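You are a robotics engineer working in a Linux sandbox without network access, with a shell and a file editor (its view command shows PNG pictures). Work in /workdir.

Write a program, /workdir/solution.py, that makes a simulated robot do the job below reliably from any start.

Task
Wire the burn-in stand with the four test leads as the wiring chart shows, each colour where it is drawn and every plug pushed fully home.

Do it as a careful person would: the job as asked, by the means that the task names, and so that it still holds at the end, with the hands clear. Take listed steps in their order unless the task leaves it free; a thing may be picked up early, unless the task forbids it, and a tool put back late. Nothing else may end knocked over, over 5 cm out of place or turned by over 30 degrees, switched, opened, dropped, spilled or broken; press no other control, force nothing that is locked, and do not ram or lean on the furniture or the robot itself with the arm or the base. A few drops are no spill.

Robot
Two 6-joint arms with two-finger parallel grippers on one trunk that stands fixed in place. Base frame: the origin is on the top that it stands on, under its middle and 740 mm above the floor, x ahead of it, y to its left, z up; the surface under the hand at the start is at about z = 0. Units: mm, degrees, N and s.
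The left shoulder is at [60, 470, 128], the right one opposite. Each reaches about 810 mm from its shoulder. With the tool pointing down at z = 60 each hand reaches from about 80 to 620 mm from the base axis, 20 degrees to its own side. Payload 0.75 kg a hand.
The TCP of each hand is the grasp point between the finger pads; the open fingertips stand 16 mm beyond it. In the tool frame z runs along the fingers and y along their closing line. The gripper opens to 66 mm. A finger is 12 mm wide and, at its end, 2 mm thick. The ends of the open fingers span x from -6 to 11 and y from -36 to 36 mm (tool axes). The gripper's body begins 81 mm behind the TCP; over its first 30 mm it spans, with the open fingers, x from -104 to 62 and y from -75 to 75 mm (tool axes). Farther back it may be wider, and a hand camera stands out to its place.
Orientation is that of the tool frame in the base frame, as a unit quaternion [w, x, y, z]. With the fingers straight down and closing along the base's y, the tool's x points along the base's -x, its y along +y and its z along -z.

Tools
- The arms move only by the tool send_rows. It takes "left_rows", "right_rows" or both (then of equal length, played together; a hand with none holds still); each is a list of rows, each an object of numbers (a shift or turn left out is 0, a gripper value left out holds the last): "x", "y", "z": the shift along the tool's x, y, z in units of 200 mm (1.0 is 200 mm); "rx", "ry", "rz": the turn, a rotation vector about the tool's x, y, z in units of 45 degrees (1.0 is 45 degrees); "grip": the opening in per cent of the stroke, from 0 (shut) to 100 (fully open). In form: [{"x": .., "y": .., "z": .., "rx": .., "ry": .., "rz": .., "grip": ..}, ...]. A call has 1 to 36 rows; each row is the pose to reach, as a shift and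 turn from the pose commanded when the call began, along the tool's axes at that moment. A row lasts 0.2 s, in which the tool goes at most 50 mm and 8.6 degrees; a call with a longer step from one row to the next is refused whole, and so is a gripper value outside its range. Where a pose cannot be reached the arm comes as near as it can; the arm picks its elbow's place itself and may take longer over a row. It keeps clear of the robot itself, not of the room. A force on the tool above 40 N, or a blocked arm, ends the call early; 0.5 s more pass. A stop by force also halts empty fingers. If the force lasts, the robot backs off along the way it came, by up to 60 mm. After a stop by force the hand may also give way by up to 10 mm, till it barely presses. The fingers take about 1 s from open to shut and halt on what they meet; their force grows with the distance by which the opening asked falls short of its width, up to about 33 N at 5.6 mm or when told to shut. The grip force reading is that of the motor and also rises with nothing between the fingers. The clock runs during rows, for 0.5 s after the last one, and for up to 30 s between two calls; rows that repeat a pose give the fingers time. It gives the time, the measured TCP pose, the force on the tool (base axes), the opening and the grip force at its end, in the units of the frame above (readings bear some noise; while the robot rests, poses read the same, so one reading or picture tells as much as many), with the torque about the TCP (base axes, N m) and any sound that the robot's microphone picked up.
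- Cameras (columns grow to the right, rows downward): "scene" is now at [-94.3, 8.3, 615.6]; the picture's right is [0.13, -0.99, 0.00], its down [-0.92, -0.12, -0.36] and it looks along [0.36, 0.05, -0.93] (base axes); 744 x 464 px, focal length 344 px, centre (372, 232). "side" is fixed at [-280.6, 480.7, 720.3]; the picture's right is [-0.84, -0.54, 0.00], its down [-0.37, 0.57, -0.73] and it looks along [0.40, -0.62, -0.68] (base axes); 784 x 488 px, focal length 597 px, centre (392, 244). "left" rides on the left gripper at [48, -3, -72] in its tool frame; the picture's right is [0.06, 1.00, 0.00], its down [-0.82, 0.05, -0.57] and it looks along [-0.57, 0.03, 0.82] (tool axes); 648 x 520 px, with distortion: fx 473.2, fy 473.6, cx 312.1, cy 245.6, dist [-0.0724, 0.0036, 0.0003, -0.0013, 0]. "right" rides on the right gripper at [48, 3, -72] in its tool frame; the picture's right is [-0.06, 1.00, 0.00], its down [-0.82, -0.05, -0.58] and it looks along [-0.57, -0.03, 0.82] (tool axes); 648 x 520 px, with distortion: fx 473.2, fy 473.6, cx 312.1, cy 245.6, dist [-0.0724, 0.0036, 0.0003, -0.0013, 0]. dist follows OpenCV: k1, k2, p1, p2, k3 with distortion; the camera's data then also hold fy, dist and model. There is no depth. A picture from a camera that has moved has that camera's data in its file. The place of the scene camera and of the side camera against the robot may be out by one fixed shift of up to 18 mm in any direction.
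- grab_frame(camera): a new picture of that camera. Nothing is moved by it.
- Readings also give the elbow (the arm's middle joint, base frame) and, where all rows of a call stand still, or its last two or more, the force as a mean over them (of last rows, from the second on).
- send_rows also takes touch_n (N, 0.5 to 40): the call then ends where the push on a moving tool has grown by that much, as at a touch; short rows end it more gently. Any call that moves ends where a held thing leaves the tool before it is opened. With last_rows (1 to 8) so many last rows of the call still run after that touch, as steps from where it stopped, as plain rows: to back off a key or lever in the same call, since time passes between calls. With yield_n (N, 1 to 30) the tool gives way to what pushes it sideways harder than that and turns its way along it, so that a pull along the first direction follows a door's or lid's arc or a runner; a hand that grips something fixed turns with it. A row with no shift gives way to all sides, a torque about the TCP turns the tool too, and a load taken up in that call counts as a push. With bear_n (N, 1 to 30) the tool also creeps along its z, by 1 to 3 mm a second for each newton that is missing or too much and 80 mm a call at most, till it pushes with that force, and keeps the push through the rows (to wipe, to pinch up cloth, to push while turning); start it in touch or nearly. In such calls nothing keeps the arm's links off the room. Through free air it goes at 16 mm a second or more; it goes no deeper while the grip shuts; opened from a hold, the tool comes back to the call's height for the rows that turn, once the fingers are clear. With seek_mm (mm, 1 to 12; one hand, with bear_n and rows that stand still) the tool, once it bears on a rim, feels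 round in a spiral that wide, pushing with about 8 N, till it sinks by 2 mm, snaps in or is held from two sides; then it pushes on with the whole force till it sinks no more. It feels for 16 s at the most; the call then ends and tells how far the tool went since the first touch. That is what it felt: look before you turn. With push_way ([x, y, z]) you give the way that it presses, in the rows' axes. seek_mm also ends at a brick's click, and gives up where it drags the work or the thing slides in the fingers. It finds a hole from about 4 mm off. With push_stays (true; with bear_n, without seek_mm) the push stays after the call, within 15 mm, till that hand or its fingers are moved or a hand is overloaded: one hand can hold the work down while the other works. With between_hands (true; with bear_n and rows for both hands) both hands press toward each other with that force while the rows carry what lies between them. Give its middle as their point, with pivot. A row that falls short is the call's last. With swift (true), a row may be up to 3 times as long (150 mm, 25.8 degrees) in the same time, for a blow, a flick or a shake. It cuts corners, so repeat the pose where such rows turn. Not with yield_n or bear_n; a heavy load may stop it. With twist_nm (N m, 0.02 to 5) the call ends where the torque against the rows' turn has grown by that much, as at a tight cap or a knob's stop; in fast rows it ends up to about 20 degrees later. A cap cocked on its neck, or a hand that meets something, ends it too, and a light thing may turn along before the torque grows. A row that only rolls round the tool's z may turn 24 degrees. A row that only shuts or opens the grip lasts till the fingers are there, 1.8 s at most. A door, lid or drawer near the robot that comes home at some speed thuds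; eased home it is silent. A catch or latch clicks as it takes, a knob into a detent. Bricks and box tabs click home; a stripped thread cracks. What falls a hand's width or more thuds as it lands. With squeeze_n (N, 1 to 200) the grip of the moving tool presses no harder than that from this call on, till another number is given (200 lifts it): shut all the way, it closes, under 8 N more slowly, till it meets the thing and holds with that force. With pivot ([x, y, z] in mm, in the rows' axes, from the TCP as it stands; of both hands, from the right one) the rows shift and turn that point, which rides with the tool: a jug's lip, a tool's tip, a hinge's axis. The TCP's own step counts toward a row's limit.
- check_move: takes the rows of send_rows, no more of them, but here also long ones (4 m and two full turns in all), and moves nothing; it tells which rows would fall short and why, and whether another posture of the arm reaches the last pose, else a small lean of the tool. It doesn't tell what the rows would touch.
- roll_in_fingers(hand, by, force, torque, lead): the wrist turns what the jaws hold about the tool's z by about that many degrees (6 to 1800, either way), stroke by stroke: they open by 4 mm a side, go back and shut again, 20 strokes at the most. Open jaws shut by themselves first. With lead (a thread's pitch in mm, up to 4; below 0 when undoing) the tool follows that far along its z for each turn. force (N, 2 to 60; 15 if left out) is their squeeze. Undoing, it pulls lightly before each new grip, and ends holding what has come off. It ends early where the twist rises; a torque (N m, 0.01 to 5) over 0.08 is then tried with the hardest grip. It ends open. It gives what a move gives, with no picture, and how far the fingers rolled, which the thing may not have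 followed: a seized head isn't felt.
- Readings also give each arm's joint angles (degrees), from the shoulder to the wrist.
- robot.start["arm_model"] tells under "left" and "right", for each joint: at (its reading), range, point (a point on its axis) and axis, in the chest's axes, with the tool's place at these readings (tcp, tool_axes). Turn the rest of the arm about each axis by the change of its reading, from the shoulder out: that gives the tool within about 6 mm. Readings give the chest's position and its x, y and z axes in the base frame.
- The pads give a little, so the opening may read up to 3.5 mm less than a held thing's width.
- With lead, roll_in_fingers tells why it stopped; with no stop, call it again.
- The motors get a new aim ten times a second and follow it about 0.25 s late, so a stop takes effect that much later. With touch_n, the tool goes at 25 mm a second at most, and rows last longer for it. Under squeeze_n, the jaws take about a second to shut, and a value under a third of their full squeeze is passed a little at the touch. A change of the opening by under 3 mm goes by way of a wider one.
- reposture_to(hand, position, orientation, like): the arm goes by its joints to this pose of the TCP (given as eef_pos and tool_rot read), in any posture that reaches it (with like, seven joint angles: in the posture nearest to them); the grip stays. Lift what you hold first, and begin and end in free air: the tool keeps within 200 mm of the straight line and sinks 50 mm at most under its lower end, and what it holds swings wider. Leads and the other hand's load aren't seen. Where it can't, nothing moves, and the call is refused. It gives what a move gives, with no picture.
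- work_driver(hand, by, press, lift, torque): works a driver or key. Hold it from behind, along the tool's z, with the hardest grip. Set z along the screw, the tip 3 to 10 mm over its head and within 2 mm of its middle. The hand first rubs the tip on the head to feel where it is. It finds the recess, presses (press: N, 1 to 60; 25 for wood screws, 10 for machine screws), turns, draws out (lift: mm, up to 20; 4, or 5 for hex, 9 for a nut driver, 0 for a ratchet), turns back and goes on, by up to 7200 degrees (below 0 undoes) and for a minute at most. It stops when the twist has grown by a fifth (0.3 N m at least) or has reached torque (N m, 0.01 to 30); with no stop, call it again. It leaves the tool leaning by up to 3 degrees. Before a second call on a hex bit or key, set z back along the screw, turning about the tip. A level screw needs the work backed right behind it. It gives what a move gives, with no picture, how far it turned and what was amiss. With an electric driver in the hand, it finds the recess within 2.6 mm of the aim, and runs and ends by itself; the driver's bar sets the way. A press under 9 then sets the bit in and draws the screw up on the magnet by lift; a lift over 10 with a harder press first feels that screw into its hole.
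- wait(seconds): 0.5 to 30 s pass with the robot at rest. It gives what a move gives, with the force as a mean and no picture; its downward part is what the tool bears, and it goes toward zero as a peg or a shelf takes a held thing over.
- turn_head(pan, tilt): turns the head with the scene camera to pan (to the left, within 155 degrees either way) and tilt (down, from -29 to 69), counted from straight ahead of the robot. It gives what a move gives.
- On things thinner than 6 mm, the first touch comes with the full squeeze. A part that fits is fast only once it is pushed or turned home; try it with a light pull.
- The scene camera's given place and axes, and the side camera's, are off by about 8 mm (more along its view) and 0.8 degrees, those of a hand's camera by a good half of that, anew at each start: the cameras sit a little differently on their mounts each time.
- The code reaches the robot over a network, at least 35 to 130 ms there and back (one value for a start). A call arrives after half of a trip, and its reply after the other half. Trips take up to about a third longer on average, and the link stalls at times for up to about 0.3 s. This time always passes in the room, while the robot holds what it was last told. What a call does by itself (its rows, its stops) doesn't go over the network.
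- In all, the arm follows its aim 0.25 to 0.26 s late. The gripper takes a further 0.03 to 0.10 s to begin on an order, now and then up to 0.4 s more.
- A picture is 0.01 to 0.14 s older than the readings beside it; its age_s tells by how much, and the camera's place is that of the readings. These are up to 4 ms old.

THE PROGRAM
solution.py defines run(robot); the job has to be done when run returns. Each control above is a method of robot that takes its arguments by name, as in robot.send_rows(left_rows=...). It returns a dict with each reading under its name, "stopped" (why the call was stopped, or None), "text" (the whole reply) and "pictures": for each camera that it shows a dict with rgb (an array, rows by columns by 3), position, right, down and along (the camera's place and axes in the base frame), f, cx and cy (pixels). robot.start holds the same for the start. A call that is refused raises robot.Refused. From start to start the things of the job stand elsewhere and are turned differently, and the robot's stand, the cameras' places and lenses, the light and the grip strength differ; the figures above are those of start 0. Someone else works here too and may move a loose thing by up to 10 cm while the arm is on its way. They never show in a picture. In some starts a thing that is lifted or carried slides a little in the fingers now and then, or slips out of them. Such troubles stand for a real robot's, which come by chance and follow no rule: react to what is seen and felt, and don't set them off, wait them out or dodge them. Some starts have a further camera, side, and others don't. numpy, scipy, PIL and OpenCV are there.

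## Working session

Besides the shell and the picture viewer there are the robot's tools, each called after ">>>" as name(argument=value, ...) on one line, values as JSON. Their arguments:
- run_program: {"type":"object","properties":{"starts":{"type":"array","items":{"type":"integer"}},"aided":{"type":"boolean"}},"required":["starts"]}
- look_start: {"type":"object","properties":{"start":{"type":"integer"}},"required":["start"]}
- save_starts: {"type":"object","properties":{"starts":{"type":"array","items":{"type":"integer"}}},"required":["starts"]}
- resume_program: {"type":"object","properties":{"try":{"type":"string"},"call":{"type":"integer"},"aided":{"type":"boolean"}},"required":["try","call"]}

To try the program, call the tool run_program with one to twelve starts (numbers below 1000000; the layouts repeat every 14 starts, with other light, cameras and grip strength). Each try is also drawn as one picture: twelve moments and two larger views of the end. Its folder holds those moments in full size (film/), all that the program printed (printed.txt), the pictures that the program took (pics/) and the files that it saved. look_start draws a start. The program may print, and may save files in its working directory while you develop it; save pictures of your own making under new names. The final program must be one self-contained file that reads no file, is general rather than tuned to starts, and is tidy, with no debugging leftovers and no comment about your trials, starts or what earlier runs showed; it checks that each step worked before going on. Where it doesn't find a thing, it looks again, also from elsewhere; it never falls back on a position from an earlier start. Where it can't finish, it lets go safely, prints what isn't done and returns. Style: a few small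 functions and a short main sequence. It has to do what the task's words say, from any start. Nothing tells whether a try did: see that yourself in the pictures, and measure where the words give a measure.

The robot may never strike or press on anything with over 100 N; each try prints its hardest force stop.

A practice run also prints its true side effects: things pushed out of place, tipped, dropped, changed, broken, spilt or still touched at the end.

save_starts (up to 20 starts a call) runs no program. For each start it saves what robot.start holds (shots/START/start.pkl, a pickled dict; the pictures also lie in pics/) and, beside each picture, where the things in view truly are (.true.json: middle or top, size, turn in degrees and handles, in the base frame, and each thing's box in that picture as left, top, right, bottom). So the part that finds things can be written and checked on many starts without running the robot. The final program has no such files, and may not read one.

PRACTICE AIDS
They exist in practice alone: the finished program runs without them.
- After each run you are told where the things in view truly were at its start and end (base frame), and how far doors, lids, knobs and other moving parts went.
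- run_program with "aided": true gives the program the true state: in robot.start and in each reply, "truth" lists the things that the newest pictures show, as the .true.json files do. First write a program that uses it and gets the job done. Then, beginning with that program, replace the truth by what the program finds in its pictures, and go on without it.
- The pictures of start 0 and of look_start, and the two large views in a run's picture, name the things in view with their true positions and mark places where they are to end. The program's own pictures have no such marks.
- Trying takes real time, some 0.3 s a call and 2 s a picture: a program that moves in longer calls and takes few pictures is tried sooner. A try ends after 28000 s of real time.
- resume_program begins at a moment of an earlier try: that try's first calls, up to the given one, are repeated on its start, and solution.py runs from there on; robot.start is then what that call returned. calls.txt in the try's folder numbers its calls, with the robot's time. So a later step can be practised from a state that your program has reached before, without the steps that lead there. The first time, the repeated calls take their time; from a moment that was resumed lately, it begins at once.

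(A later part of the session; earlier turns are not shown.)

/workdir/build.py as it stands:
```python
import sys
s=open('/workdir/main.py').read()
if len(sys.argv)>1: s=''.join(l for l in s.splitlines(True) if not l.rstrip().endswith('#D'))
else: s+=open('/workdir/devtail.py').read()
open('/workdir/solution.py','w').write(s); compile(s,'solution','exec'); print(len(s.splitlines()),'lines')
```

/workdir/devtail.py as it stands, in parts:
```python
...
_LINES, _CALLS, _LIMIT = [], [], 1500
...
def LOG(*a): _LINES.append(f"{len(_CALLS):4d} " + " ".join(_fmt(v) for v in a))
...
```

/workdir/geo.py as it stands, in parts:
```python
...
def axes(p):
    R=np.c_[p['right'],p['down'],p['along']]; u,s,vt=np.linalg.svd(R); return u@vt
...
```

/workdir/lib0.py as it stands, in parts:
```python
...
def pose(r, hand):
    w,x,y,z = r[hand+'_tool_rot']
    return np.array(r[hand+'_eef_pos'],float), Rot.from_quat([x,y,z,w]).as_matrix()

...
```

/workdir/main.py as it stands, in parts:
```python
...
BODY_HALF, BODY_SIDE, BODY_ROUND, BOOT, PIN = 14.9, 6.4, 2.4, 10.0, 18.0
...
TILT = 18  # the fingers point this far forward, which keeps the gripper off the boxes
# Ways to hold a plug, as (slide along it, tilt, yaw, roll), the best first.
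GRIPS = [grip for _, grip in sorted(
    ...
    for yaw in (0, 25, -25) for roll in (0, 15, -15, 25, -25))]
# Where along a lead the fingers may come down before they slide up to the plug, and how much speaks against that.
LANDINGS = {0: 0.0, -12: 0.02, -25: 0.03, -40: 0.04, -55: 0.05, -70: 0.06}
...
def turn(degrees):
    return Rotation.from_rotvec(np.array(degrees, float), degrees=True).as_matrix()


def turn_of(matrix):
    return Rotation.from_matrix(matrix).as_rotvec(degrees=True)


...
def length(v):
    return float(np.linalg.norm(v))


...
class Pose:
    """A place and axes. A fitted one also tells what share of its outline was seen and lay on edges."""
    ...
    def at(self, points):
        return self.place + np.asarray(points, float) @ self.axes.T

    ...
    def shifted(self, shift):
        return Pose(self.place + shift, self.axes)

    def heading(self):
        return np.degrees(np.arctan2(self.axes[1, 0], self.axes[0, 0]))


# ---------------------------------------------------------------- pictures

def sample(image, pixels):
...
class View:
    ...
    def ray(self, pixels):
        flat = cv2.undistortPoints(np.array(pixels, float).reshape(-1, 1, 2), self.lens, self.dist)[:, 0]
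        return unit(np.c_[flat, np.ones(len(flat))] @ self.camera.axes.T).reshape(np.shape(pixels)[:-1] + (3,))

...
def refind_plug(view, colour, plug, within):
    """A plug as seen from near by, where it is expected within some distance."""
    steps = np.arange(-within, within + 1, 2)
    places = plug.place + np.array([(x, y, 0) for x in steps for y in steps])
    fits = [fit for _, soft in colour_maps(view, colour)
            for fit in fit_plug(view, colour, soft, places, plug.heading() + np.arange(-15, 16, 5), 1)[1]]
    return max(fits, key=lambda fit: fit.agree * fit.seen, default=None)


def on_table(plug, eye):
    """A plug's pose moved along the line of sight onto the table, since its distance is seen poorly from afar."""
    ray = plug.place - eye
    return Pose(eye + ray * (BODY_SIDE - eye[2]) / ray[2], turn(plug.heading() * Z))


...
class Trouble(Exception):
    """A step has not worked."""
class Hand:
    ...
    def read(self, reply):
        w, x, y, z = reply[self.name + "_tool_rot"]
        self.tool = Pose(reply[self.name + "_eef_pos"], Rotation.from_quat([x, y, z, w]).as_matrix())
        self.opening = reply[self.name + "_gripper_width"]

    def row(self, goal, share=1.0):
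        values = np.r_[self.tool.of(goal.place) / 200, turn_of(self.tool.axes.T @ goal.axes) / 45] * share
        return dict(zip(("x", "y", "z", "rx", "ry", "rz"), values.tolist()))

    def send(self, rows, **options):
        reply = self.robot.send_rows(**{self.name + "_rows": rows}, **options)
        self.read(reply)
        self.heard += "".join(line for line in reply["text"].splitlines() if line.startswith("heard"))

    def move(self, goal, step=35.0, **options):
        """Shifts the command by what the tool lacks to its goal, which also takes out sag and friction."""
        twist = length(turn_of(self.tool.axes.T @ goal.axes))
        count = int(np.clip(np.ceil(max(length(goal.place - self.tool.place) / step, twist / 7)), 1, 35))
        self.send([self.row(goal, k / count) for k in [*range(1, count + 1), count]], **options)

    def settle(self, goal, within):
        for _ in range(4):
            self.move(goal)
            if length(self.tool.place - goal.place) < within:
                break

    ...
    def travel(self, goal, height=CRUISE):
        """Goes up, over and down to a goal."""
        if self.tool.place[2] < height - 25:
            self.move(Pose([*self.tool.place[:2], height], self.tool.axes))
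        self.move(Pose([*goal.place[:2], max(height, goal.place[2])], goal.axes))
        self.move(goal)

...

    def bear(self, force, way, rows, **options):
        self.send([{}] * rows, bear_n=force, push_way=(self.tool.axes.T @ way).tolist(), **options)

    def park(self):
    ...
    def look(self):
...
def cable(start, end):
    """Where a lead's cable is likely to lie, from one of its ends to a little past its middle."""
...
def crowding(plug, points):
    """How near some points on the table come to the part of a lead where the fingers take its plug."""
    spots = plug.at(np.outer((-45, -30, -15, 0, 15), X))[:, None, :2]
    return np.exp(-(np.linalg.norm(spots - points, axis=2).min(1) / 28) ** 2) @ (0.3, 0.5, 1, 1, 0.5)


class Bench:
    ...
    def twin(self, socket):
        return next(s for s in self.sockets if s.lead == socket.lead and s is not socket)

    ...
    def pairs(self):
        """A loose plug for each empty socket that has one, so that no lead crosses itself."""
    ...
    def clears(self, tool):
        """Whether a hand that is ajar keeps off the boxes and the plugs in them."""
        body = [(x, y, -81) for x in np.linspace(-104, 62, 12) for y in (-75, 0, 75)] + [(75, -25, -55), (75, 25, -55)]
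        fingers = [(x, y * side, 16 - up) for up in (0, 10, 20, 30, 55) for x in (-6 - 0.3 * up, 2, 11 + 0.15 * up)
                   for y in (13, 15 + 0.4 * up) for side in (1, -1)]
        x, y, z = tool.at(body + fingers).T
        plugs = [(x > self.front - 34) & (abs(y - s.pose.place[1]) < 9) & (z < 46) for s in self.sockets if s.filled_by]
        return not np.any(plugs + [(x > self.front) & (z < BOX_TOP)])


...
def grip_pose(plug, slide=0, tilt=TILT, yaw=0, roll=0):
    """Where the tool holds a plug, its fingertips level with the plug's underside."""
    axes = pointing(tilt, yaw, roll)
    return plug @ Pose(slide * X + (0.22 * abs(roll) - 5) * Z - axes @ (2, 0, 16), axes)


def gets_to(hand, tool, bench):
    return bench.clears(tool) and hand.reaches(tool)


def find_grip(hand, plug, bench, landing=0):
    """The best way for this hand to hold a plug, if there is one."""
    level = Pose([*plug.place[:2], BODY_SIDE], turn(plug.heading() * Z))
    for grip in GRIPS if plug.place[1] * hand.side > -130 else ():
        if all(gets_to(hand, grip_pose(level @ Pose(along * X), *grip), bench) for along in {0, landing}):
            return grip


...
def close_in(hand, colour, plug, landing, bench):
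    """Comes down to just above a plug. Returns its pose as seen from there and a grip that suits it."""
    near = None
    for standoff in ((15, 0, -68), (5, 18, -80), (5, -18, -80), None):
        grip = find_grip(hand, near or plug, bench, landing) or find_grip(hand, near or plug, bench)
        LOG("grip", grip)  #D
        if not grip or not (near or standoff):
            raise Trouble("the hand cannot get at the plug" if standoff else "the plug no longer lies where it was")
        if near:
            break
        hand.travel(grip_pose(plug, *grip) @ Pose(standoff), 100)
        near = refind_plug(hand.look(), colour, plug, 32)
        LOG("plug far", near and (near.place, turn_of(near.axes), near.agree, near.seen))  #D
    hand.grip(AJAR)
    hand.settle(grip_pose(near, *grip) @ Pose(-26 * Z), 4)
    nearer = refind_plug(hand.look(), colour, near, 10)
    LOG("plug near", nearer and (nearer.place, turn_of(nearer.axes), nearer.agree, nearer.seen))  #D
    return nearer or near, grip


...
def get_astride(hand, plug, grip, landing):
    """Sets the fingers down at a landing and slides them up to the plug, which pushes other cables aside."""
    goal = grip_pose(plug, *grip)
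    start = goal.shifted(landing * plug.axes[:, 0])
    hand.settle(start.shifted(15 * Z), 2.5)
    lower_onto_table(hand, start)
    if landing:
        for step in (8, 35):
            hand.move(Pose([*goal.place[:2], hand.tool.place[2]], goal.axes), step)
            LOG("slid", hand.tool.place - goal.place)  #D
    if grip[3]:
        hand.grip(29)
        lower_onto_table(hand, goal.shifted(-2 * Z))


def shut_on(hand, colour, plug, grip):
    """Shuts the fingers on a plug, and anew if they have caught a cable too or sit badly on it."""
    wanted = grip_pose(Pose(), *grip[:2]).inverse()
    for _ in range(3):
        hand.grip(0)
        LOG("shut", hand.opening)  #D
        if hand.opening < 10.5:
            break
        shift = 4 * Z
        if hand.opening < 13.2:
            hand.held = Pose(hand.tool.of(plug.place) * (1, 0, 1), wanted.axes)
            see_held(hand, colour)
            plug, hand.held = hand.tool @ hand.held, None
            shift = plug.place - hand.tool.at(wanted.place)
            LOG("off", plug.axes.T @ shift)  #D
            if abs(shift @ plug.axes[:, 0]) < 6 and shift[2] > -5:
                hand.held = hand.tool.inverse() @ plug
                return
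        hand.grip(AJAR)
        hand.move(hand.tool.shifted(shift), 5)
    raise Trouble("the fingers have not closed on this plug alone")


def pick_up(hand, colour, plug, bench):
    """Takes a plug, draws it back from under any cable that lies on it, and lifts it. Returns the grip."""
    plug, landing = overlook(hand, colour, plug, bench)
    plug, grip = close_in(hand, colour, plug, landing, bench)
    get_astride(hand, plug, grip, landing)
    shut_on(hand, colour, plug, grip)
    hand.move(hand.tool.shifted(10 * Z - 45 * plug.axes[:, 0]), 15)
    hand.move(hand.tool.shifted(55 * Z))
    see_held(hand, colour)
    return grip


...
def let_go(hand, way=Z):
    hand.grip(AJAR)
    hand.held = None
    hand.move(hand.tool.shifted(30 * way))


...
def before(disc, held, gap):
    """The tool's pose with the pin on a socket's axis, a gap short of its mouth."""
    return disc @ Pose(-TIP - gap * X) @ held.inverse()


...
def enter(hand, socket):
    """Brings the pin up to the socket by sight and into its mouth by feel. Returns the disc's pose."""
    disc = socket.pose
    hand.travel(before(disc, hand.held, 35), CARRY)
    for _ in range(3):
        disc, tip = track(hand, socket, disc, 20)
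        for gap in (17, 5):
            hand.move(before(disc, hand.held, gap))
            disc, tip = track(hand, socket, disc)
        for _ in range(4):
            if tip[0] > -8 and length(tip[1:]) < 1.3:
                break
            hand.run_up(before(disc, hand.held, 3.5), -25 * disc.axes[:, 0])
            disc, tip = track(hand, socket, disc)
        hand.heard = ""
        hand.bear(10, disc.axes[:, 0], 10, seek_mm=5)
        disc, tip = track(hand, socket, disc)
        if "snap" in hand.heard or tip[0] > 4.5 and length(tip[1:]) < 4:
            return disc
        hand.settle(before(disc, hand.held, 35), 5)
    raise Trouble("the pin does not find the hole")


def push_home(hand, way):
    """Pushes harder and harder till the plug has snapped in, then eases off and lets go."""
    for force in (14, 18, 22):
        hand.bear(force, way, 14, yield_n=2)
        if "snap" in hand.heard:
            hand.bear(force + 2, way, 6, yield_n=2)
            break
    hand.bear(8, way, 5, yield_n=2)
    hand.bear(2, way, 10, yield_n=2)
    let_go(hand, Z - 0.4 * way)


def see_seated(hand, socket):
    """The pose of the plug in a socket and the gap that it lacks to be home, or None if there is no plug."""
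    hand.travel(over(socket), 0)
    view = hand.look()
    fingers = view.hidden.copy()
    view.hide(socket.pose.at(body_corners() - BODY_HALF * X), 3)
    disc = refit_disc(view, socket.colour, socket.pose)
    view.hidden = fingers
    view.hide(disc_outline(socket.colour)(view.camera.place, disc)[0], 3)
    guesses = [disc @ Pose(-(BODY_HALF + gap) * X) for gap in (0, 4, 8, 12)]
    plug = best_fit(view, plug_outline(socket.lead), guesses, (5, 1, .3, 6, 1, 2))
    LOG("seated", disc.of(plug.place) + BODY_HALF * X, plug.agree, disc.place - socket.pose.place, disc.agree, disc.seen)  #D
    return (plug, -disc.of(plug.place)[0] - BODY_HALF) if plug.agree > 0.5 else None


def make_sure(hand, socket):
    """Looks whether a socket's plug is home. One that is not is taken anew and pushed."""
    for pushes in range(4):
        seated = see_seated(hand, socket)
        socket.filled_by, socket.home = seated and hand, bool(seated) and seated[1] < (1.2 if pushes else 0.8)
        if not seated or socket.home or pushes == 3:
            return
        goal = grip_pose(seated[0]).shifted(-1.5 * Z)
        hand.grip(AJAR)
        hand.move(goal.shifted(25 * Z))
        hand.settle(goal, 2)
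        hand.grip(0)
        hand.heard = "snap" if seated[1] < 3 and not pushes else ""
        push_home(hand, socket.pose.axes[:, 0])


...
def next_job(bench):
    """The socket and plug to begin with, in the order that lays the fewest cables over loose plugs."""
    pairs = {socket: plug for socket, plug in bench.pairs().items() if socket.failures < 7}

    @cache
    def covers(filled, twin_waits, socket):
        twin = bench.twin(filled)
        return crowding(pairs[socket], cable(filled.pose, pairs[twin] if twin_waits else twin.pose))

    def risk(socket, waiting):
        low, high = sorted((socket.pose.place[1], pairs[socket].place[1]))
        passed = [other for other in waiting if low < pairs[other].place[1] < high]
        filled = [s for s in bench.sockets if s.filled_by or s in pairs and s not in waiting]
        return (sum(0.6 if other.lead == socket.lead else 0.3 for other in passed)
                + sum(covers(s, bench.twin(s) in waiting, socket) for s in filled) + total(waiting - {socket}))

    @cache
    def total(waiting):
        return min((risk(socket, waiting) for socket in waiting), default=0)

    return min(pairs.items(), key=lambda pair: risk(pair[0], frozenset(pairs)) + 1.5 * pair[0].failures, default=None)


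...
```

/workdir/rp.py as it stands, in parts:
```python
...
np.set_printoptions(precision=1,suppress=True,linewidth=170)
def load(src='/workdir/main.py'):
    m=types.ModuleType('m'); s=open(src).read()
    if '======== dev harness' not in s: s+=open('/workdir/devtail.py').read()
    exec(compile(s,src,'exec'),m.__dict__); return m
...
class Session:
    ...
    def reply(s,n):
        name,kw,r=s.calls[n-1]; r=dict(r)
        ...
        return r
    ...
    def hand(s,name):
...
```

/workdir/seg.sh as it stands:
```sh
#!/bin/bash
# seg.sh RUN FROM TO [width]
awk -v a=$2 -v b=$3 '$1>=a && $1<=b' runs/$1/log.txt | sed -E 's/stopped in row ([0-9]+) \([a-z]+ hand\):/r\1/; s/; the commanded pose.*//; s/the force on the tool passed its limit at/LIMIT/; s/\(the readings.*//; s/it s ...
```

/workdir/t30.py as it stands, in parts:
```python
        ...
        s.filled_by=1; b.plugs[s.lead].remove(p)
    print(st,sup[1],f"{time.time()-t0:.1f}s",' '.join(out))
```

```bash
cd /workdir && cat > ed.py <<'E'
s=open('/workdir/main.py').read()
def sub(a,b,new):
    global s
    i=s.index(a); j=s.index(b,i); s=s[:i]+new+s[j:]
def rep(a,b):
    global s
    assert s.count(a)==1,(a,s.count(a)); s=s.replace(a,b)
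def save(): open('/workdir/main.py','w').write(s)
E
cat > edit2.py <<'E'
from ed import *
sub('# Ways to hold a plug','# Where along a lead','''# Where along a lead the fingers may take it, at what tilt, and how much speaks against that. The last are on its cable.
HOLDS = ((0, TILT, 0), (0, 12, 6), (0, 26, 8), (-7, TILT, 10), (-7, 26, 14), (-7, 5, 20), (0, -20, 60), (-55, TILT, 100), (-75, TILT, 110))
# The same as (slide, tilt, yaw, roll), the best first.
GRIPS = [grip for _, grip in sorted((cost + 0.5 * abs(yaw) + 0.8 * abs(roll), (slide, tilt, yaw, roll))
                                    for slide, tilt, cost in HOLDS for yaw in (0, 25, -25) for roll in (0, 15, -15, 25, -25)
                                    if slide > -BODY_HALF or not roll)]
''')
rep('''        self.opening = reply[self.name + "_gripper_width"]
''','''        self.opening, self.force = reply[self.name + "_gripper_width"], np.array(reply[self.name + "_contact_force"])
        self.stopped = reply.get("stopped")
''')
rep('''    def bear(self, force, way, rows, **options):
        self.send([{}] * rows, bear_n=force, push_way=(self.tool.axes.T @ way).tolist(), **options)
''','''    def seek(self, way):
        self.send([{}] * 10, bear_n=10, seek_mm=5, push_way=(self.tool.axes.T @ way).tolist())
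''')
rep('hand.bear(10, disc.axes[:, 0], 10, seek_mm=5)','hand.seek(disc.axes[:, 0])')
sub('        body = [(x, y, -81)','        return not np.any(plugs','''        body = [(x, y, -81) for x in np.linspace(-104, 62, 18) for y in range(-75, 76, 25)] + [(75, -25, -55), (75, 25, -55)]
        fingers = [(x, y * side, 16 - up) for up in range(0, 90, 8) for x in (-6 - 0.3 * up, 2, 11 + 0.15 * up)
                   for y in (13, 14 + 0.2 * up, 15 + 0.4 * up) for side in (1, -1)]
        x, y, z = tool.at(body + fingers).T
        plugs = [(x > self.front - 42) & (abs(y - s.pose.place[1]) < 12) & (z < 50) for s in self.sockets if s.filled_by]
''')
rep('''    level = Pose([*plug.place[:2], BODY_SIDE], turn(plug.heading() * Z))
    for grip in GRIPS if plug.place[1] * hand.side > -130 else ():
        if all(gets_to(hand, grip_pose(level @ Pose(along * X), *grip), bench) for along in {0, landing}):
            return grip
''','''    plug = Pose([*plug.place[:2], BODY_SIDE], plug.axes).level()
    for grip in GRIPS if plug.place[1] * hand.side > -130 else ():
        if all(gets_to(hand, grip_pose(plug, slide, *grip[1:]), bench) for slide in {grip[0], min(grip[0], landing)}):
            return grip
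''')
rep('''        return np.degrees(np.arctan2(self.axes[1, 0], self.axes[0, 0]))
''','''        return np.degrees(np.arctan2(self.axes[1, 0], self.axes[0, 0]))

    def level(self):
        return Pose(self.place, turn(self.heading() * Z))
''')
rep('return Pose(eye + ray * (BODY_SIDE - eye[2]) / ray[2], turn(plug.heading() * Z))','return Pose(eye + ray * (BODY_SIDE - eye[2]) / ray[2], plug.axes).level()')
rep('''    return max(fits, key=lambda fit: fit.agree * fit.seen, default=None)
''','''    return max(fits, key=lambda fit: fit.agree * fit.seen).level() if fits else None
''')
rep('LOG("plug far", near and (near.place, turn_of(near.axes), near.agree, near.seen))','LOG("plug far", near and (near.place, near.heading()))')
rep('LOG("plug near", nearer and (nearer.place, turn_of(nearer.axes), nearer.agree, nearer.seen))','LOG("plug near", nearer and (nearer.place, nearer.heading()))')
rep('''    hand.settle(grip_pose(near, *grip) @ Pose(-26 * Z), 4)
''','''    if length(turn_of(hand.tool.axes.T @ grip_pose(near, *grip).axes)) > 20:
        hand.travel(grip_pose(near, *grip) @ Pose((15, 0, -68)), 100)
    hand.settle(grip_pose(near, *grip) @ Pose(-26 * Z), 4)
''')
rep('''    goal = grip_pose(plug, *grip)
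    start = goal.shifted(landing * plug.axes[:, 0])
''','''    goal, start = grip_pose(plug, *grip), grip_pose(plug, min(grip[0], landing), *grip[1:])
''')
rep('''    if landing:
        for step in (8, 35):''','''    if landing < grip[0]:
        for step in (8, 35):''')
rep('''def pick_up(hand''','''def drag_out(hand):
    """Draws a plug back from the stand by its cable, unless the fingers have caught a second one."""
    hand.grip(0)
    LOG("drag", hand.opening)  #D
    if hand.opening < 4:
        hand.move(hand.tool.shifted(8 * Z - 60 * X), 5, touch_n=9)


def pick_up(hand''')
rep('''    shut_on(hand, colour, plug, grip)
''','''    if grip[0] < -BODY_HALF:
        drag_out(hand)
        raise Trouble("the plug lay too near the stand")
    shut_on(hand, colour, plug, grip)
''')
sub('def push_home(','def see_seated(','''def push_home(hand, way):
    """Pushes in small steps till the plug has snapped in, giving way to side forces, which would jam the pin.

    The soft arm's command runs well ahead of the tool, and is taken back before the fingers open.
    """
    ahead = np.zeros(3)
    for _ in range(25):
        push = -hand.force @ way
        if push > (15 if "snap" in hand.heard else 27):
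            break
        goal = hand.tool.shifted(np.clip((24 - push) / 4, 2.5, 5) * way + np.clip(0.35 * (hand.force + push * way), -2.5, 2.5))
        hand.move(goal)
        ahead = 0 * ahead if hand.stopped else ahead + goal.place - hand.tool.place
        LOG("  push", hand.tool.place, hand.force, ahead)  #D
    hand.move(hand.tool.shifted(-0.9 * ahead), 8)
    LOG("pushed", push, hand.heard, "eased", hand.force)  #D
    let_go(hand, Z - 0.4 * way)


''')
rep('''        hand.heard = "snap" if seated[1] < 3 and not pushes else ""
''','''        hand.heard = "snap" if seated[1] < 2 and not pushes else ""
''')
rep('''        twin = bench.twin(filled)
        return crowding(pairs[socket], cable(filled.pose, pairs[twin] if twin_waits else twin.pose))
''','''        twin, (x, y, _) = bench.twin(filled), pairs[socket].place - filled.pose.place
        blocks = 4 * np.exp(-(y / 55) ** 2) * np.clip((x + 95) / 40, 0, 1)
        return blocks + crowding(pairs[socket], cable(filled.pose, pairs[twin] if twin_waits else twin.pose))
''')
rep('''    return min(pairs.items(), key=lambda pair: risk(''','''    LOG("risk", total(frozenset(pairs)))  #D
    return min(pairs.items(), key=lambda pair: risk(''')
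save()
E
python3 edit2.py && sed -i 's/    print(st,sup\[1\],f"{time.time()-t0:.1f}s",/    print(st,[l.split()[-1] for l in m._LINES][-9],/' t30.py && python3 t30.py
```

```text
0 4.23 red(190,2,36)>200 bla(116,147,-2)>-22 bla(118,217,-2)>150 red(232,-55,36)>25 blu(188,-141,13)>-125 yel(223,-260,-8)>-78 yel(221,-328,-12)>-350 blu(196,-208,9)>-300
1 2.74 red(205,114,-20)>125 bla(139,226,-6)>78 bla(146,295,-6)>250 red(229,180,-20)>300 blu(185,-59,13)>-25 yel(188,-201,21)>22 yel(213,-266,21)>-250 blu(201,-127,13)>-200
2 2.59 red(246,192,-19)>300 bla(122,163,20)>78 bla(97,229,20)>250 red(223,126,-19)>125 blu(202,-56,-4)>-25 yel(232,-227,-19)>22 blu(197,-126,-4)>-200 yel(209,-293,-19)>-250
3 1.12 red(209,135,8)>125 blu(177,-3,14)>-25 bla(195,288,14)>78 red(199,204,8)>300 yel(233,-245,-20)>22 blu(194,-70,14)>-200 yel(209,-310,-20)>-250 bla(178,356,14)>250
4 2.64 blu(215,-67,17)>-25 bla(202,250,-11)>78 bla(215,319,-11)>250 red(160,119,-1)>300 red(159,49,-1)>125 yel(126,-178,-28)>22 blu(235,-134,17)>-200 yel(93,-239,-28)>-250
5 2.54 bla(113,144,-38)>-22 bla(156,200,-38)>150 red(173,24,-37)>200 red(131,-31,-37)>25 blu(161,-160,10)>-125 yel(120,-286,-20)>-78 blu(174,-229,9)>-300 yel(94,-351,-22)>-350
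6 3.20 blu(235,-79,28)>-200 blu(202,-17,28)>-25 bla(202,240,0)>78 bla(202,310,0)>250 red(198,102,-8)>300 red(189,33,-8)>125 yel(132,-214,14)>22 yel(149,-282,14)>-250
7 3.97 yel(162,-292,-21)>-350 blu(144,-127,-6)>-300 red(204,7,27)>200 bla(101,160,28)>-22 red(235,-56,27)>25 blu(145,-59,0)>-125 yel(187,-227,-21)>-78 bla(68,222,28)>150
8 4.65 yel(129,-215,-34)>-250 blu(198,-27,-21)>-200 blu(223,38,-21)>-25 bla(231,287,10)>78 red(156,88,-24)>300 bla(218,356,10)>250 red(127,24,-25)>125 yel(168,-157,-34)>22
9 2.18 red(160,118,-15)>300 red(141,50,-15)>125 blu(169,-69,35)>-25 yel(191,-216,26)>22 yel(222,-279,26)>-250 blu(209,-126,35)>-200 bla(184,257,1)>78 bla(182,327,1)>250
10 0.81 red(251,55,5)>25 blu(200,-163,2)>-125 bla(150,188,22)>-22 red(245,124,5)>200 yel(129,-267,-7)>-78 blu(203,-233,2)>-300 yel(120,-337,-7)>-350 bla(124,252,22)>150
11 2.85 bla(169,161,-21)>-22 red(144,3,25)>200 bla(195,226,-21)>150 red(174,-61,25)>25 blu(143,-139,36)>-125 yel(97,-258,-13)>-78 blu(184,-195,36)>-300 yel(81,-326,-13)>-350
12 4.47 yel(107,-324,-14)>-350 blu(228,-125,-3)>-300 red(237,101,7)>200 blu(232,-55,-3)>-125 red(246,32,7)>25 bla(201,234,-5)>-22 yel(124,-256,-14)>-78 bla(208,303,-5)>150
13 8.48 bla(233,299,14)>78 bla(216,366,14)>250 red(240,113,7)>300 red(249,43,7)>125 yel(134,-197,-3)>-250 blu(169,-66,14)>-200 blu(153,0,17)>-25 yel(135,-128,-3)>22
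```

```bash
cd /workdir && python3 build.py && cat > rnd.py <<'E'

_RNG = np.random.default_rng(5)
def next_job(bench):
    pairs = [(s, p) for s, p in bench.pairs().items() if s.failures < 4]
    return min(pairs, key=lambda pair: _RNG.random() - 0.3 * pair[0].failures, default=None)
E
cat rnd.py >> solution.py
```

```text
1047 lines
```

>>> run_program(starts=[143,153,144,140], aided=true)

```text
start 143: the program ran to its end; ended at 1279 s after 1348 calls; force stops 0; side effects: none; picture: runs/026_start143/film.png
truly, at the start (base frame, mm): black test lead middle [65.0, 292.0, 3.0]; black plug middle [178.0, 356.0, 7.0], turned -76.0 degrees; black plug middle [195.0, 288.0, 7.0], turned -76.0 degrees; red test lead middle [80.0, 151.0, 3.0]; red plug middle [199.0, 204.0, 7.0], turned -82.0 degrees; red plug middle [209.0, 135.0, 7.0], turned -82.0 degrees; blue test lead middle [63.0, -67.0, 3.0]; blue plug middle [177.0, -3.0, 7.0], turned -76.0 degrees; blue plug middle [194.0, -70.0, 7.0], turned -76.0 degrees; yellow test lead middle [103.0, -234.0, 3.0]; yellow plug middle [233.0, -244.0, 7.0], turned -110.0 degrees; yellow plug middle [209.0, -310.0, 7.0], turned -110.0 degrees; wiring chart middle [507.0, 122.0, 133.0], turned -93.0 degrees
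truly, at the end (base frame, mm): black test lead middle [160.0, 164.0, 19.0]; black plug middle [279.0, 250.0, 38.0], turned -90.0 degrees; black plug middle [279.0, 78.0, 38.0], turned -90.0 degrees; red test lead middle [161.0, 215.0, 18.0]; red plug middle [279.0, 300.0, 38.0], turned -90.0 degrees; red plug middle [279.0, 125.0, 38.0], turned -91.0 degrees; blue test lead middle [159.0, -118.0, 18.0]; blue plug middle [275.0, -25.0, 38.0], turned -89.0 degrees; blue plug middle [279.0, -200.0, 38.0], turned -90.0 degrees; yellow test lead middle [208.0, -101.0, 27.0]; yellow plug middle [273.0, 22.0, 38.0], turned -89.0 degrees; yellow plug middle [279.0, -250.0, 38.0], turned -90.0 degrees
Not done: no yellow plug is home in coloured socket 5 from the left

start 153: the program ran to its end; ended at 1243 s after 1224 calls; force stops 1, the hardest at 40 N; side effects: none; picture: runs/026_start153/film.png
truly, at the start (base frame, mm): black test lead middle [103.0, 302.0, 3.0]; black plug middle [216.0, 366.0, 7.0], turned -76.0 degrees; black plug middle [233.0, 299.0, 7.0], turned -76.0 degrees; red test lead middle [120.0, 63.0, 3.0]; red plug middle [240.0, 113.0, 7.0], turned -83.0 degrees; red plug middle [249.0, 43.0, 7.0], turned -83.0 degrees; blue test lead middle [41.0, -70.0, 4.0]; blue plug middle [153.0, 0.0, 7.0], turned -73.0 degrees; blue plug middle [169.0, -66.0, 7.0], turned -76.0 degrees; yellow test lead middle [10.0, -157.0, 4.0]; yellow plug middle [135.0, -128.0, 7.0], turned -93.0 degrees; yellow plug middle [134.0, -197.0, 7.0], turned -93.0 degrees; wiring chart middle [530.0, 45.0, 133.0], turned -91.0 degrees
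truly, at the end (base frame, mm): black test lead middle [168.0, 172.0, 16.0]; black plug middle [279.0, 250.0, 38.0], turned -90.0 degrees; black plug middle [279.0, 78.0, 38.0], turned -91.0 degrees; red test lead middle [138.0, 226.0, 11.0]; red plug middle [279.0, 300.0, 38.0], turned -90.0 degrees; red plug middle [265.0, 194.0, 7.0], turned 135.0 degrees; blue test lead middle [204.0, -79.0, 25.0]; blue plug middle [278.0, -25.0, 38.0], turned -90.0 degrees; blue plug middle [279.0, -200.0, 38.0], turned -90.0 degrees; yellow test lead middle [190.0, -120.0, 18.0]; yellow plug middle [279.0, 22.0, 38.0], turned -89.0 degrees; yellow plug middle [279.0, -250.0, 38.0], turned -90.0 degrees
Not done: no red plug is home in coloured socket 3 from the left

start 144: the program ran to its end; ended at 846 s after 804 calls; force stops 0; side effects: none; picture: runs/026_start144/film.png
truly, at the start (base frame, mm): black test lead middle [85.0, 307.0, 3.0]; black plug middle [215.0, 319.0, 7.0], turned -101.0 degrees; black plug middle [202.0, 250.0, 7.0], turned -101.0 degrees; red test lead middle [34.0, 86.0, 3.0]; red plug middle [160.0, 119.0, 7.0], turned -91.0 degrees; red plug middle [159.0, 49.0, 7.0], turned -91.0 degrees; blue test lead middle [102.0, -107.0, 3.0]; blue plug middle [215.0, -67.0, 7.0], turned -73.0 degrees; blue plug middle [235.0, -134.0, 7.0], turned -73.0 degrees; yellow test lead middle [-1.0, -149.0, 3.0]; yellow plug middle [126.0, -178.0, 7.0], turned -118.0 degrees; yellow plug middle [93.0, -239.0, 7.0], turned -118.0 degrees; wiring chart middle [527.0, 29.0, 133.0], turned -92.0 degrees
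truly, at the end (base frame, mm): black test lead middle [160.0, 163.0, 18.0]; black plug middle [279.0, 250.0, 38.0], turned -90.0 degrees; black plug middle [278.0, 78.0, 38.0], turned -90.0 degrees; red test lead middle [162.0, 212.0, 16.0]; red plug middle [279.0, 300.0, 38.0], turned -90.0 degrees; red plug middle [278.0, 125.0, 38.0], turned -90.0 degrees; blue test lead middle [162.0, -103.0, 17.0]; blue plug middle [278.0, -25.0, 38.0], turned -89.0 degrees; blue plug middle [279.0, -200.0, 38.0], turned -90.0 degrees; yellow test lead middle [177.0, -116.0, 19.0]; yellow plug middle [279.0, 22.0, 38.0], turned -90.0 degrees; yellow plug middle [279.0, -250.0, 38.0], turned -90.0 degrees

start 140: the program ran to its end; ended at 1500 s after 2452 calls; force stops 0; side effects: burn black plug is still touched; picture: runs/026_start140/film.png
truly, at the start (base frame, mm): black test lead middle [-9.0, 187.0, 3.0]; black plug middle [118.0, 217.0, 7.0], turned -92.0 degrees; black plug middle [116.0, 147.0, 7.0], turned -92.0 degrees; red test lead middle [109.0, -100.0, 3.0]; red plug middle [190.0, 2.0, 7.0], turned -54.0 degrees; red plug middle [232.0, -55.0, 7.0], turned -54.0 degrees; blue test lead middle [70.0, -202.0, 3.0]; blue plug middle [188.0, -140.0, 7.0], turned -77.0 degrees; blue plug middle [196.0, -208.0, 7.0], turned -81.0 degrees; yellow test lead middle [99.0, -275.0, 4.0]; yellow plug middle [223.0, -260.0, 7.0], turned -98.0 degrees; yellow plug middle [221.0, -328.0, 7.0], turned -102.0 degrees; wiring chart middle [531.0, -139.0, 133.0], turned -93.0 degrees
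truly, at the end (base frame, mm): black test lead middle [237.0, 80.0, 20.0]; black plug middle [279.0, 150.0, 38.0], turned -90.0 degrees; black plug middle [274.0, -21.0, 38.0], turned -92.0 degrees; red test lead middle [161.0, 111.0, 18.0]; red plug middle [279.0, 200.0, 38.0], turned -90.0 degrees; red plug middle [279.0, 25.0, 38.0], turned -90.0 degrees; blue test lead middle [161.0, -214.0, 17.0]; blue plug middle [279.0, -125.0, 38.0], turned -90.0 degrees; blue plug middle [279.0, -300.0, 38.0], turned -90.0 degrees; yellow test lead middle [177.0, -215.0, 19.0]; yellow plug middle [279.0, -78.0, 38.0], turned -90.0 degrees; yellow plug middle [279.0, -350.0, 38.0], turned -90.0 degrees; wiring chart middle [531.0, -139.0, 133.0], turned -93.0 degrees
CRASH options)
  File "solution.py", line 1028, in call
    if _CALLS and max(c[2].get("clock", 0) for c in _CALLS[-4:]) > _LIMIT: raise SystemError("dev time limit")
                                                                           ^^^^^^^^^^^^^^^^^^^^^^^^^^^^^^^^^^^
SystemError: dev time limit
```

```bash
cd /workdir; for r in 143 153 144 140; do echo "-- $r"; grep -E "===|pushed|seated" runs/026_start$r/log.txt | awk '/===/{printf "\n%s %s %s %s:", $1,$4,$5,$7} /pushed/{printf " P%.0f%s", $3, ($0~/snap/?"s":"")} /seated/{printf " g%s", substr($3,2)}' | cut -c1-200; echo; done
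```

```text
-- 143

90 left black 77.2: P8 g-6.1 P9 g-5.4 P9 g-3.9 P9 g-1.4
274 left red 304.7: P30 g-2.6 P15s g-0.6
347 right blue -202.5: P16s g-1.6 P17s g0.1
418 right yellow -254.5: P27 g-8.2 P19s g-0.4
506 left black 250.5: P20s g0.2
577 right yellow 20.5:
686 right yellow 21.7: P3 g-6.1 P2 g-6.0 P3 g-6.3 P4 g-5.5
872 right blue -26.7: P5 g-4.7 P7 g-4.4 P6 g1.8
1027 left red 124.3: P11 g-5.7 P9 g-3.4 P22s g0.5 g-0.5 g-0.0 g0.5 g-1.4 P16s g0.1 g-5.5 P2 g-5.5 P4 g-5.1 P3 g-5.1 g0.5 g-0.1 g-0.6

-- 153

90 left black 79.0: P15s g0.5
146 left red 302.3: P23s g-0.2
206 right blue -211.8: P17s g0.4
262 right yellow -262.9: P19s g-0.1
349 left black 250.9: P16s g0.2
418 right yellow 22.7: P3 g-3.3 P5 g-3.0 P6 g-3.0 P3 g-1.1
607 right blue -24.2: P8 g-5.9 P7 g-4.8 P8 g-4.7 P8 g-4.3
790 left red 125.2:
850 left red 124.3:
895 left red 124.4:
953 left red 124.3: g-0.5 g0.1 g0.2 g-1.3 P15s g0.8 g-4.1 P6 g-1.5 P15s g-0.5 g0.1 g-0.3

-- 144

84 left black 83.7: P16s g-0.7
146 left red 306.5: P17s g-0.3
196 right blue -206.0: P17s g0.0
249 right yellow -258.2: P15s g-1.1 P18s g-0.2
316 left black 256.3: P17s g0.2
368 right yellow 27.4: P3 g-4.0 P1 g-3.6 P16s g0.4
519 right blue -19.5: P4 g-6.1 P3 g-3.8 P5 g-2.2 P15s g-0.3
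698 left red 130.3: P15s g-0.2 g-0.2 g0.2 g-0.2 g-0.6 g0.3 g-0.2 g-0.0 g-0.4

-- 140

93 left black -31.3: P1 g-5.0 P5 g-4.9 P2 g-4.6 P-0 g-4.1
274 left red 191.9: P16s g-0.4
332 right blue -312.8: P21s g-0.2
382 right yellow -363.8: P20s g-0.9 P19s g-0.9
450 left black 141.5:
617 right yellow -86.8: P7 g-3.2 P18s g0.4
717 right blue -135.2: P15s g-0.1
773 right red 15.6: P2 g-3.3 P17s g0.5
973 left black 146.8:
1226 left black 145.5:
1771 left black 145.3:
2206 left black 145.4: P16s g-1.4 P17s g-0.2 g-0.5 g-0.0 g-5.5 P2 g-4.9 P2 g-4.5
```

```bash
cd /workdir && ./seg.sh 026_start143 730 765 120 | grep -v held | awk 'NR<8 || NR%2==0' | head -30; ./seg.sh 026_start143 316 330 120 | head -12
```

```text
 730   push [272.0 24.0 50.9] [-7.3 -2.9 3.0] [27.5 -9.6 3.9]
 731   push [272.1 23.9 50.9] [-8.7 -2.2 2.6] [31.5 -10.9 5.4]
 732   push [272.0 23.8 51.0] [-11.6 -4.4 -0.7] [35.3 -12.1 6.7]
 733   push [272.1 23.7 51.0] [-10.2 -2.6 0.2] [38.3 -14.0 6.9]
 734   push [272.0 23.6 51.0] [-10.3 0.2 2.7] [41.8 -15.3 7.4]
 735   push [272.1 23.5 51.0] [-12.6 -3.6 -0.3] [45.1 -15.6 8.8]
 736   push [272.1 23.3 51.0] [-11.6 -0.2 -0.6] [47.8 -17.1 9.2]
 737   push [272.3 23.0 51.0] [-13.6 -1.6 -0.7] [50.7 -17.4 9.4]
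 739   push [272.3 22.8 51.0] [-15.3 0.9 3.3] [55.6 -20.2 9.8]
 741   push [272.4 22.6 51.0] [-14.6 -2.1 -2.7] [60.3 -21.8 11.7]
 743   push [272.6 22.5 51.0] [-17.2 -1.2 -2.7] [65.1 -22.9 10.9]
 745   push [272.7 22.4 51.0] [-18.5 -1.6 -1.1] [69.9 -25.0 10.4]
 747   . {} [273.1 22.3 50.9] F [1.7 1.3 -3.6] 11.90 () r2 the arm was blocked
 748   push [273.1 22.4 51.0] [-3.6 -5.3 -1.5] [5.1 0.1 -1.1]
 750 pushed 3.32  eased [-0.5 -0.1 -3.1]
 761   push [273.1 25.9 51.6] [-1.3 -0.5 1.2] [5.0 0.8 0.9]
 763   push [273.4 26.1 51.7] [-4.8 -1.1 4.0] [14.4 -1.7 2.4]
 765   push [273.5 26.0 51.7] [-5.8 -1.3 3.6] [23.5 -4.3 5.6]
 316   push [273.9 299.4 51.2] [-15.1 1.2 2.3] [13.2 3.5 3.4]
 317   push [273.9 299.3 51.3] [-23.4 5.5 1.8] [15.7 4.1 4.0]
 318   push [273.6 299.3 51.3] [-25.1 2.3 1.4] [18.4 6.3 4.6]
 319   push [273.4 299.3 51.4] [-30.0 3.8 3.9] [21.1 7.3 5.0]
 320 pushed 29.94  eased [-3.0 -0.9 4.2]
 325 seated [-2.6 -0.2 0.0] 1.00 [-0.2 -0.2 -0.0] 1.00 0.66
```

```bash
cd /workdir && cat > e5.py <<'E'

def experiment(robot, s):
    hand, socket = s.hand, s.socket
    way = socket.pose.axes[:, 0]
    side = hand.side * Y
    st = {"ahead": np.zeros(3)}
    def step(v, rot=None, n=2):
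        goal = Pose(hand.tool.place + v, hand.tool.axes if rot is None else turn(rot) @ hand.tool.axes)
        hand.send([hand.row(goal)] * n)
        st["ahead"] = 0 * v if hand.stopped else st["ahead"] + goal.place - hand.tool.place
        return "snap" in hand.heard or hand.stopped
    def ramp(v, limit, rots=None):
        k = 0
        while st["ahead"] @ way < limit and length(hand.force) < 35:
            st["F"] = hand.force
            if step(v, rots and rots[k % len(rots)]): return True
            k += 1
    def A(): ramp(4 * way, 68)
    def B(): ramp(4 * way + 0.6 * side, 68)
    def C(): ramp(4 * way + 1.3 * side, 62) or ramp(-2.5 * side, 70)
    def D(): ramp(3 * way + 0.6 * side, 68, [(0, 0, 3), (0, 3, -3), (0, -3, -3), (0, -3, 3), (0, 3, 3), (0, 0, -3)])
    def E():
        if not ramp(4 * way + 1.3 * side, 50):
            st["F"] = hand.force
            go = hand.row(hand.tool.shifted(45 * way + 12 * side))
            hand.send([go, go, {}, {}])
            if hand.stopped: st["ahead"] = 0 * way
    for rep in range(4):
        for f in (A, B, C, D, E):
            x0 = hand.tool.place[0]; st["ahead"] = np.zeros(3); st["F"] = hand.force
            if "snap" not in hand.heard: f()
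            LOG("#", f.__name__, hand.heard, st["F"], "->", hand.force, "ahead", st["ahead"], "went", hand.tool.place[0] - x0, (hand.stopped or "")[28:75])
            hand.move(hand.tool.shifted(-st["ahead"]), 8); st["ahead"] = np.zeros(3)
            hand.look(); LOG("#   ", [t["centre"][0] for t in _CALLS[-1][2]["truth"] if t["name"] == "yellow plug"])
            x0 = hand.tool.place[0]; hand.heard = ""
            for _ in range(25):
                F = hand.force; step(-4 * way)
                if x0 - hand.tool.place[0] > 14: break
            LOG("#    pull", F, hand.heard)
            hand.settle(before(socket.pose, hand.held, 35), 5)
            enter(hand, socket)
E
python3 mkexp.py 023_start143 305 e5.py
```

```text
ok ['hands', 'hand', 'bench', 'socket', 'plug'] grab_frame
```

>>> resume_program(try="023_start143", call=305, aided=true)

```text
start 143: the program ran to its end; ended at 1338 s after 832 calls; force stops 1, the hardest at 40 N; side effects: burn yellow plug is still touched; picture: runs/027_start143/film.png
truly, at the start (base frame, mm): black test lead middle [65.0, 292.0, 3.0]; black plug middle [178.0, 356.0, 7.0], turned -76.0 degrees; black plug middle [195.0, 288.0, 7.0], turned -76.0 degrees; red test lead middle [80.0, 151.0, 3.0]; red plug middle [199.0, 204.0, 7.0], turned -82.0 degrees; red plug middle [209.0, 135.0, 7.0], turned -82.0 degrees; blue test lead middle [63.0, -67.0, 3.0]; blue plug middle [177.0, -3.0, 7.0], turned -76.0 degrees; blue plug middle [194.0, -70.0, 7.0], turned -76.0 degrees; yellow test lead middle [103.0, -234.0, 3.0]; yellow plug middle [233.0, -244.0, 7.0], turned -110.0 degrees; yellow plug middle [209.0, -310.0, 7.0], turned -110.0 degrees; wiring chart middle [507.0, 122.0, 133.0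], turned -93.0 degrees
truly, at the end (base frame, mm): black test lead middle [65.0, 292.0, 3.0]; black plug middle [178.0, 356.0, 7.0], turned -76.0 degrees; black plug middle [195.0, 288.0, 7.0], turned -76.0 degrees; red test lead middle [125.0, 128.0, 11.0]; red plug middle [199.0, 204.0, 7.0], turned -82.0 degrees; red plug middle [278.0, 125.0, 38.0], turned -91.0 degrees; blue test lead middle [161.0, -110.0, 18.0]; blue plug middle [279.0, -25.0, 38.0], turned -90.0 degrees; blue plug middle [279.0, -200.0, 38.0], turned -90.0 degrees; yellow test lead middle [140.0, -92.0, 11.0]; yellow plug middle [271.0, 21.0, 39.0], turned -88.0 degrees; yellow plug middle [195.0, -269.0, 7.0], turned -148.0 degrees; wiring chart middle [507.0, 122.0, 133.0], turned -93.0 degrees
```

```bash
cd /workdir; grep "#" runs/027_start143/log.txt | cut -c8-170 | sed -E 's/\.[0-9]+([] )])/\1/g' | paste - - - | tr -s ' \t' ' '
```

```text
A heard: snap [-19 -25 6] -> [-20 -24 5] ahead [40 -4 3] went 7 (279 209) pull [19 22 -3] heard: pop
B [-15 5 4] -> [1 0 -2] ahead [0 -0 0] went 1 ): the arm was blocked; the commanded pose is n (277 204) pull [23 25 -4] 
C heard: snap [-24 -21 3] -> [-24 -23 4] ahead [57 -12 4] went 6 (279 200) pull [14 14 -0] heard: pop
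D [-26 -16 8] -> [-27 -19 2] ahead [69 -19 7] went 2 (275 199) pull [16 21 -1] 
E [-13 0 4] -> [0 0 3] ahead [0 -0 0] went 0 ): the arm was blocked (hand on something outsi (273 198) pull [7 11 1] 
A [-24 -22 -1] -> [-25 -26 0] ahead [23 -2 0] went 0 (275 198) pull [9 15 -2] 
B [-23 -21 2] -> [-26 -24 2] ahead [62 -14 3] went 1 (275 197) pull [4 5 3] 
C [-24 -17 -0] -> [-27 -22 1] ahead [64 -17 3] went -0 (273 197) pull [4 7 3] 
D [-25 -14 10] -> [-29 -24 1] ahead [70 -20 3] went -1 (269 197) pull [11 14 0] 
E [-14 -4 -1] -> [1 0 2] ahead [0 -0 0] went -1 ): the arm was blocked (hand on something outsi (270 197) pull [7 8 2] 
A [-19 -24 3] -> [-22 -28 3] ahead [39 -4 1] went 0 (271 196) pull [3 5 3] 
B [-23 -23 3] -> [-24 -25 2] ahead [52 -12 2] went -0 (270 196) pull [3 4 3] 
C [-25 -18 -0] -> [-26 -22 2] ahead [61 -16 2] went -1 (272 196) pull [2 4 4] 
D [-26 -16 -7] -> [2 1 4] ahead [0 -0 0] went -0 ): the arm was blocked (hand on something outsi (270 196) pull [8 9 3] 
E [-10 15 -11] -> [0 -2 -5] ahead [0 -0 0] went -0 ): the arm was blocked (hand on something outsi (271 196) pull [1 3 -0] 
A [-18 -24 2] -> [-22 -28 4] ahead [40 -4 1] went -0 (271 196) pull [7 8 4] 
B [-23 -16 -2] -> [-27 -24 -1] ahead [27 -7 1] went 0 (274 196) pull [1 9 1] 
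C [-26 -20 1] -> [-26 -23 2] ahead [61 -15 2] went -1 (272 195) pull [2 1 4] 
D [-25 -22 2] -> [-26 -25 2] ahead [62 -17 2] went -2 (268 195) pull [4 5 4] 
E [-14 -6 -1] -> [-0 -2 -2] ahead [0 -0 0] went -1 ): the force on the tool passed its limit at 40 (269 195) pull [1 3 -0] 
```

```bash
cd /workdir && grep -A2 "seek_mm" runs/027_start143/log.txt | grep -E "held|track" | sed -E 's/^ *[0-9]+ //; s/\[2[89][0-9].*//' | paste - - | tr -s ' \t' ' ' | cut -c1-150 | head -14; python3 - <<'E'
import pickle,numpy as np
st,C=pickle.load(open('runs/027_start143/calls.pkl','rb'))
k=0
for i,(n,kw,r) in enumerate(C):
    if n=='grab_frame' and i>0 and 'seek_mm' in C[i-1][1]:
        k+=1
        if k<12: print(i,[(t['centre'],t['yaw'],t['tilt']) for t in r['truth'] if t['name']=='yellow plug'][:1],C[i-1][2]['right_joint angles'],C[i-1][2]['right_gripper_width'])
E
```

```text
held [2.8 0.2 10.8] [-0.2 21.2 0.1] 0.95 0.37 track tip [17.2 0.7 -0.4] turn [-2.4 -1.2 3.1] 
 . {bear_n: 10, seek_mm: 5} [273.1 27.9 52.5] F [0.1 -1.1 -2.0] 11.90 () stopped in row 10 (right hand): it sank and bears again, or is held from two 
track tip [12.9 0.7 -0.7] turn [-0.7 1.8 1.0] . {bear_n: 10, seek_mm: 5} [274.5 24.5 52.5] F [0.8 -1.5 -2.9] 11.90 () stopped in row 10 (right hand): 
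held [3.0 0.1 11.7] [-0.3 16.3 -0.1] 0.80 0.78 track tip [12.9 0.4 -1.5] turn [-0.7 4.1 3.4] 
 . {bear_n: 10, seek_mm: 5} [276.6 25.1 49.8] F [-1.0 -2.6 -1.4] 11.90 () stopped in row 10 (right hand): it sank and bears again, or is held from two
track tip [13.9 0.4 -1.5] turn [-1.5 1.1 1.2] held [2.9 0.0 11.7] [-0.4 8.6 -0.3] 0.94 0.93
track tip [1.9 5.8 9.6] turn [-0.4 2.0 3.5] held [2.9 0.1 11.5] [-0.5 5.7 -0.0] 0.72 0.74
track tip [15.4 0.2 -1.7] turn [-1.6 1.6 1.3] . {bear_n: 10, seek_mm: 5} [276.1 25.3 49.3] F [-0.1 -1.6 -2.8] 11.90 () stopped in row 10 (right hand):
held [2.6 0.1 11.9] [-0.2 8.3 0.3] 0.78 0.53 track tip [13.7 0.2 -0.9] turn [-0.6 -0.6 0.6] 
 . {bear_n: 10, seek_mm: 5} [276.3 24.7 49.3] F [0.7 -2.7 -2.1] 11.90 () stopped in row 10 (right hand): it sank and bears again, or is held from two 
track tip [14.0 0.6 -1.8] turn [-0.8 0.9 1.5] held [2.7 0.0 11.8] [-0.4 7.1 -0.4] 0.96 0.96
track tip [1.0 10.8 4.5] turn [-0.1 2.0 2.6] . {bear_n: 10, seek_mm: 5} [274.6 22.7 50.4] F [-0.3 -1.7 -2.8] 11.90 () stopped in row 10 (right hand): 
held [3.2 0.0 11.3] [-0.2 0.4 0.2] 0.71 0.56 track tip [11.1 0.4 3.0] turn [-0.7 -3.7 3.9] 
 . {bear_n: 10, seek_mm: 5} [276.1 24.6 49.2] F [-0.9 -1.4 4.4] 11.90 () stopped in row 10 (right hand): it sank and bears again, or is held from two 
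38 [([277.0, 21.0, 38.0], -88.0, 90)] [75.7, 39.4, 0.0, 68.3, -27.4, 70.4, 84.9] 11.9
79 [([273.0, 22.0, 39.0], -90.0, 88)] [75.1, 38.6, 0.0, 68.8, -24.6, 69.5, 85.3] 11.9
125 [([272.0, 21.0, 40.0], -87.0, 85)] [71.8, 38.4, 0.0, 67.2, -15.0, 70.7, 76.2] 11.9
174 [([273.0, 22.0, 39.0], -89.0, 89)] [70.8, 40.2, 0.0, 64.0, -12.5, 73.6, 76.3] 11.9
217 [([261.0, 27.0, 52.0], -86.0, 88)] [71.7, 38.7, 0.0, 64.2, -11.1, 73.9, 74.4] 11.9
230 [([275.0, 21.0, 39.0], -89.0, 89)] [70.5, 40.4, 0.0, 63.5, -11.9, 74.0, 75.5] 11.9
268 [([273.0, 22.0, 38.0], -90.0, 89)] [70.9, 39.8, 0.0, 65.0, -12.7, 72.5, 77.8] 11.9
304 [([273.0, 22.0, 39.0], -89.0, 89)] [70.3, 40.0, 0.0, 64.4, -11.0, 73.1, 75.7] 11.9
350 [([261.0, 31.0, 46.0], -87.0, 88)] [71.2, 40.4, 0.0, 62.1, -9.1, 74.6, 73.9] 11.9
363 [([271.0, 20.0, 40.0], -86.0, 86)] [69.2, 40.0, 0.0, 63.8, -7.7, 74.3, 71.0] 11.9
409 [([272.0, 22.0, 39.0], -90.0, 87)] [69.1, 40.9, 0.0, 62.3, -7.4, 75.3, 74.7] 11.9
```

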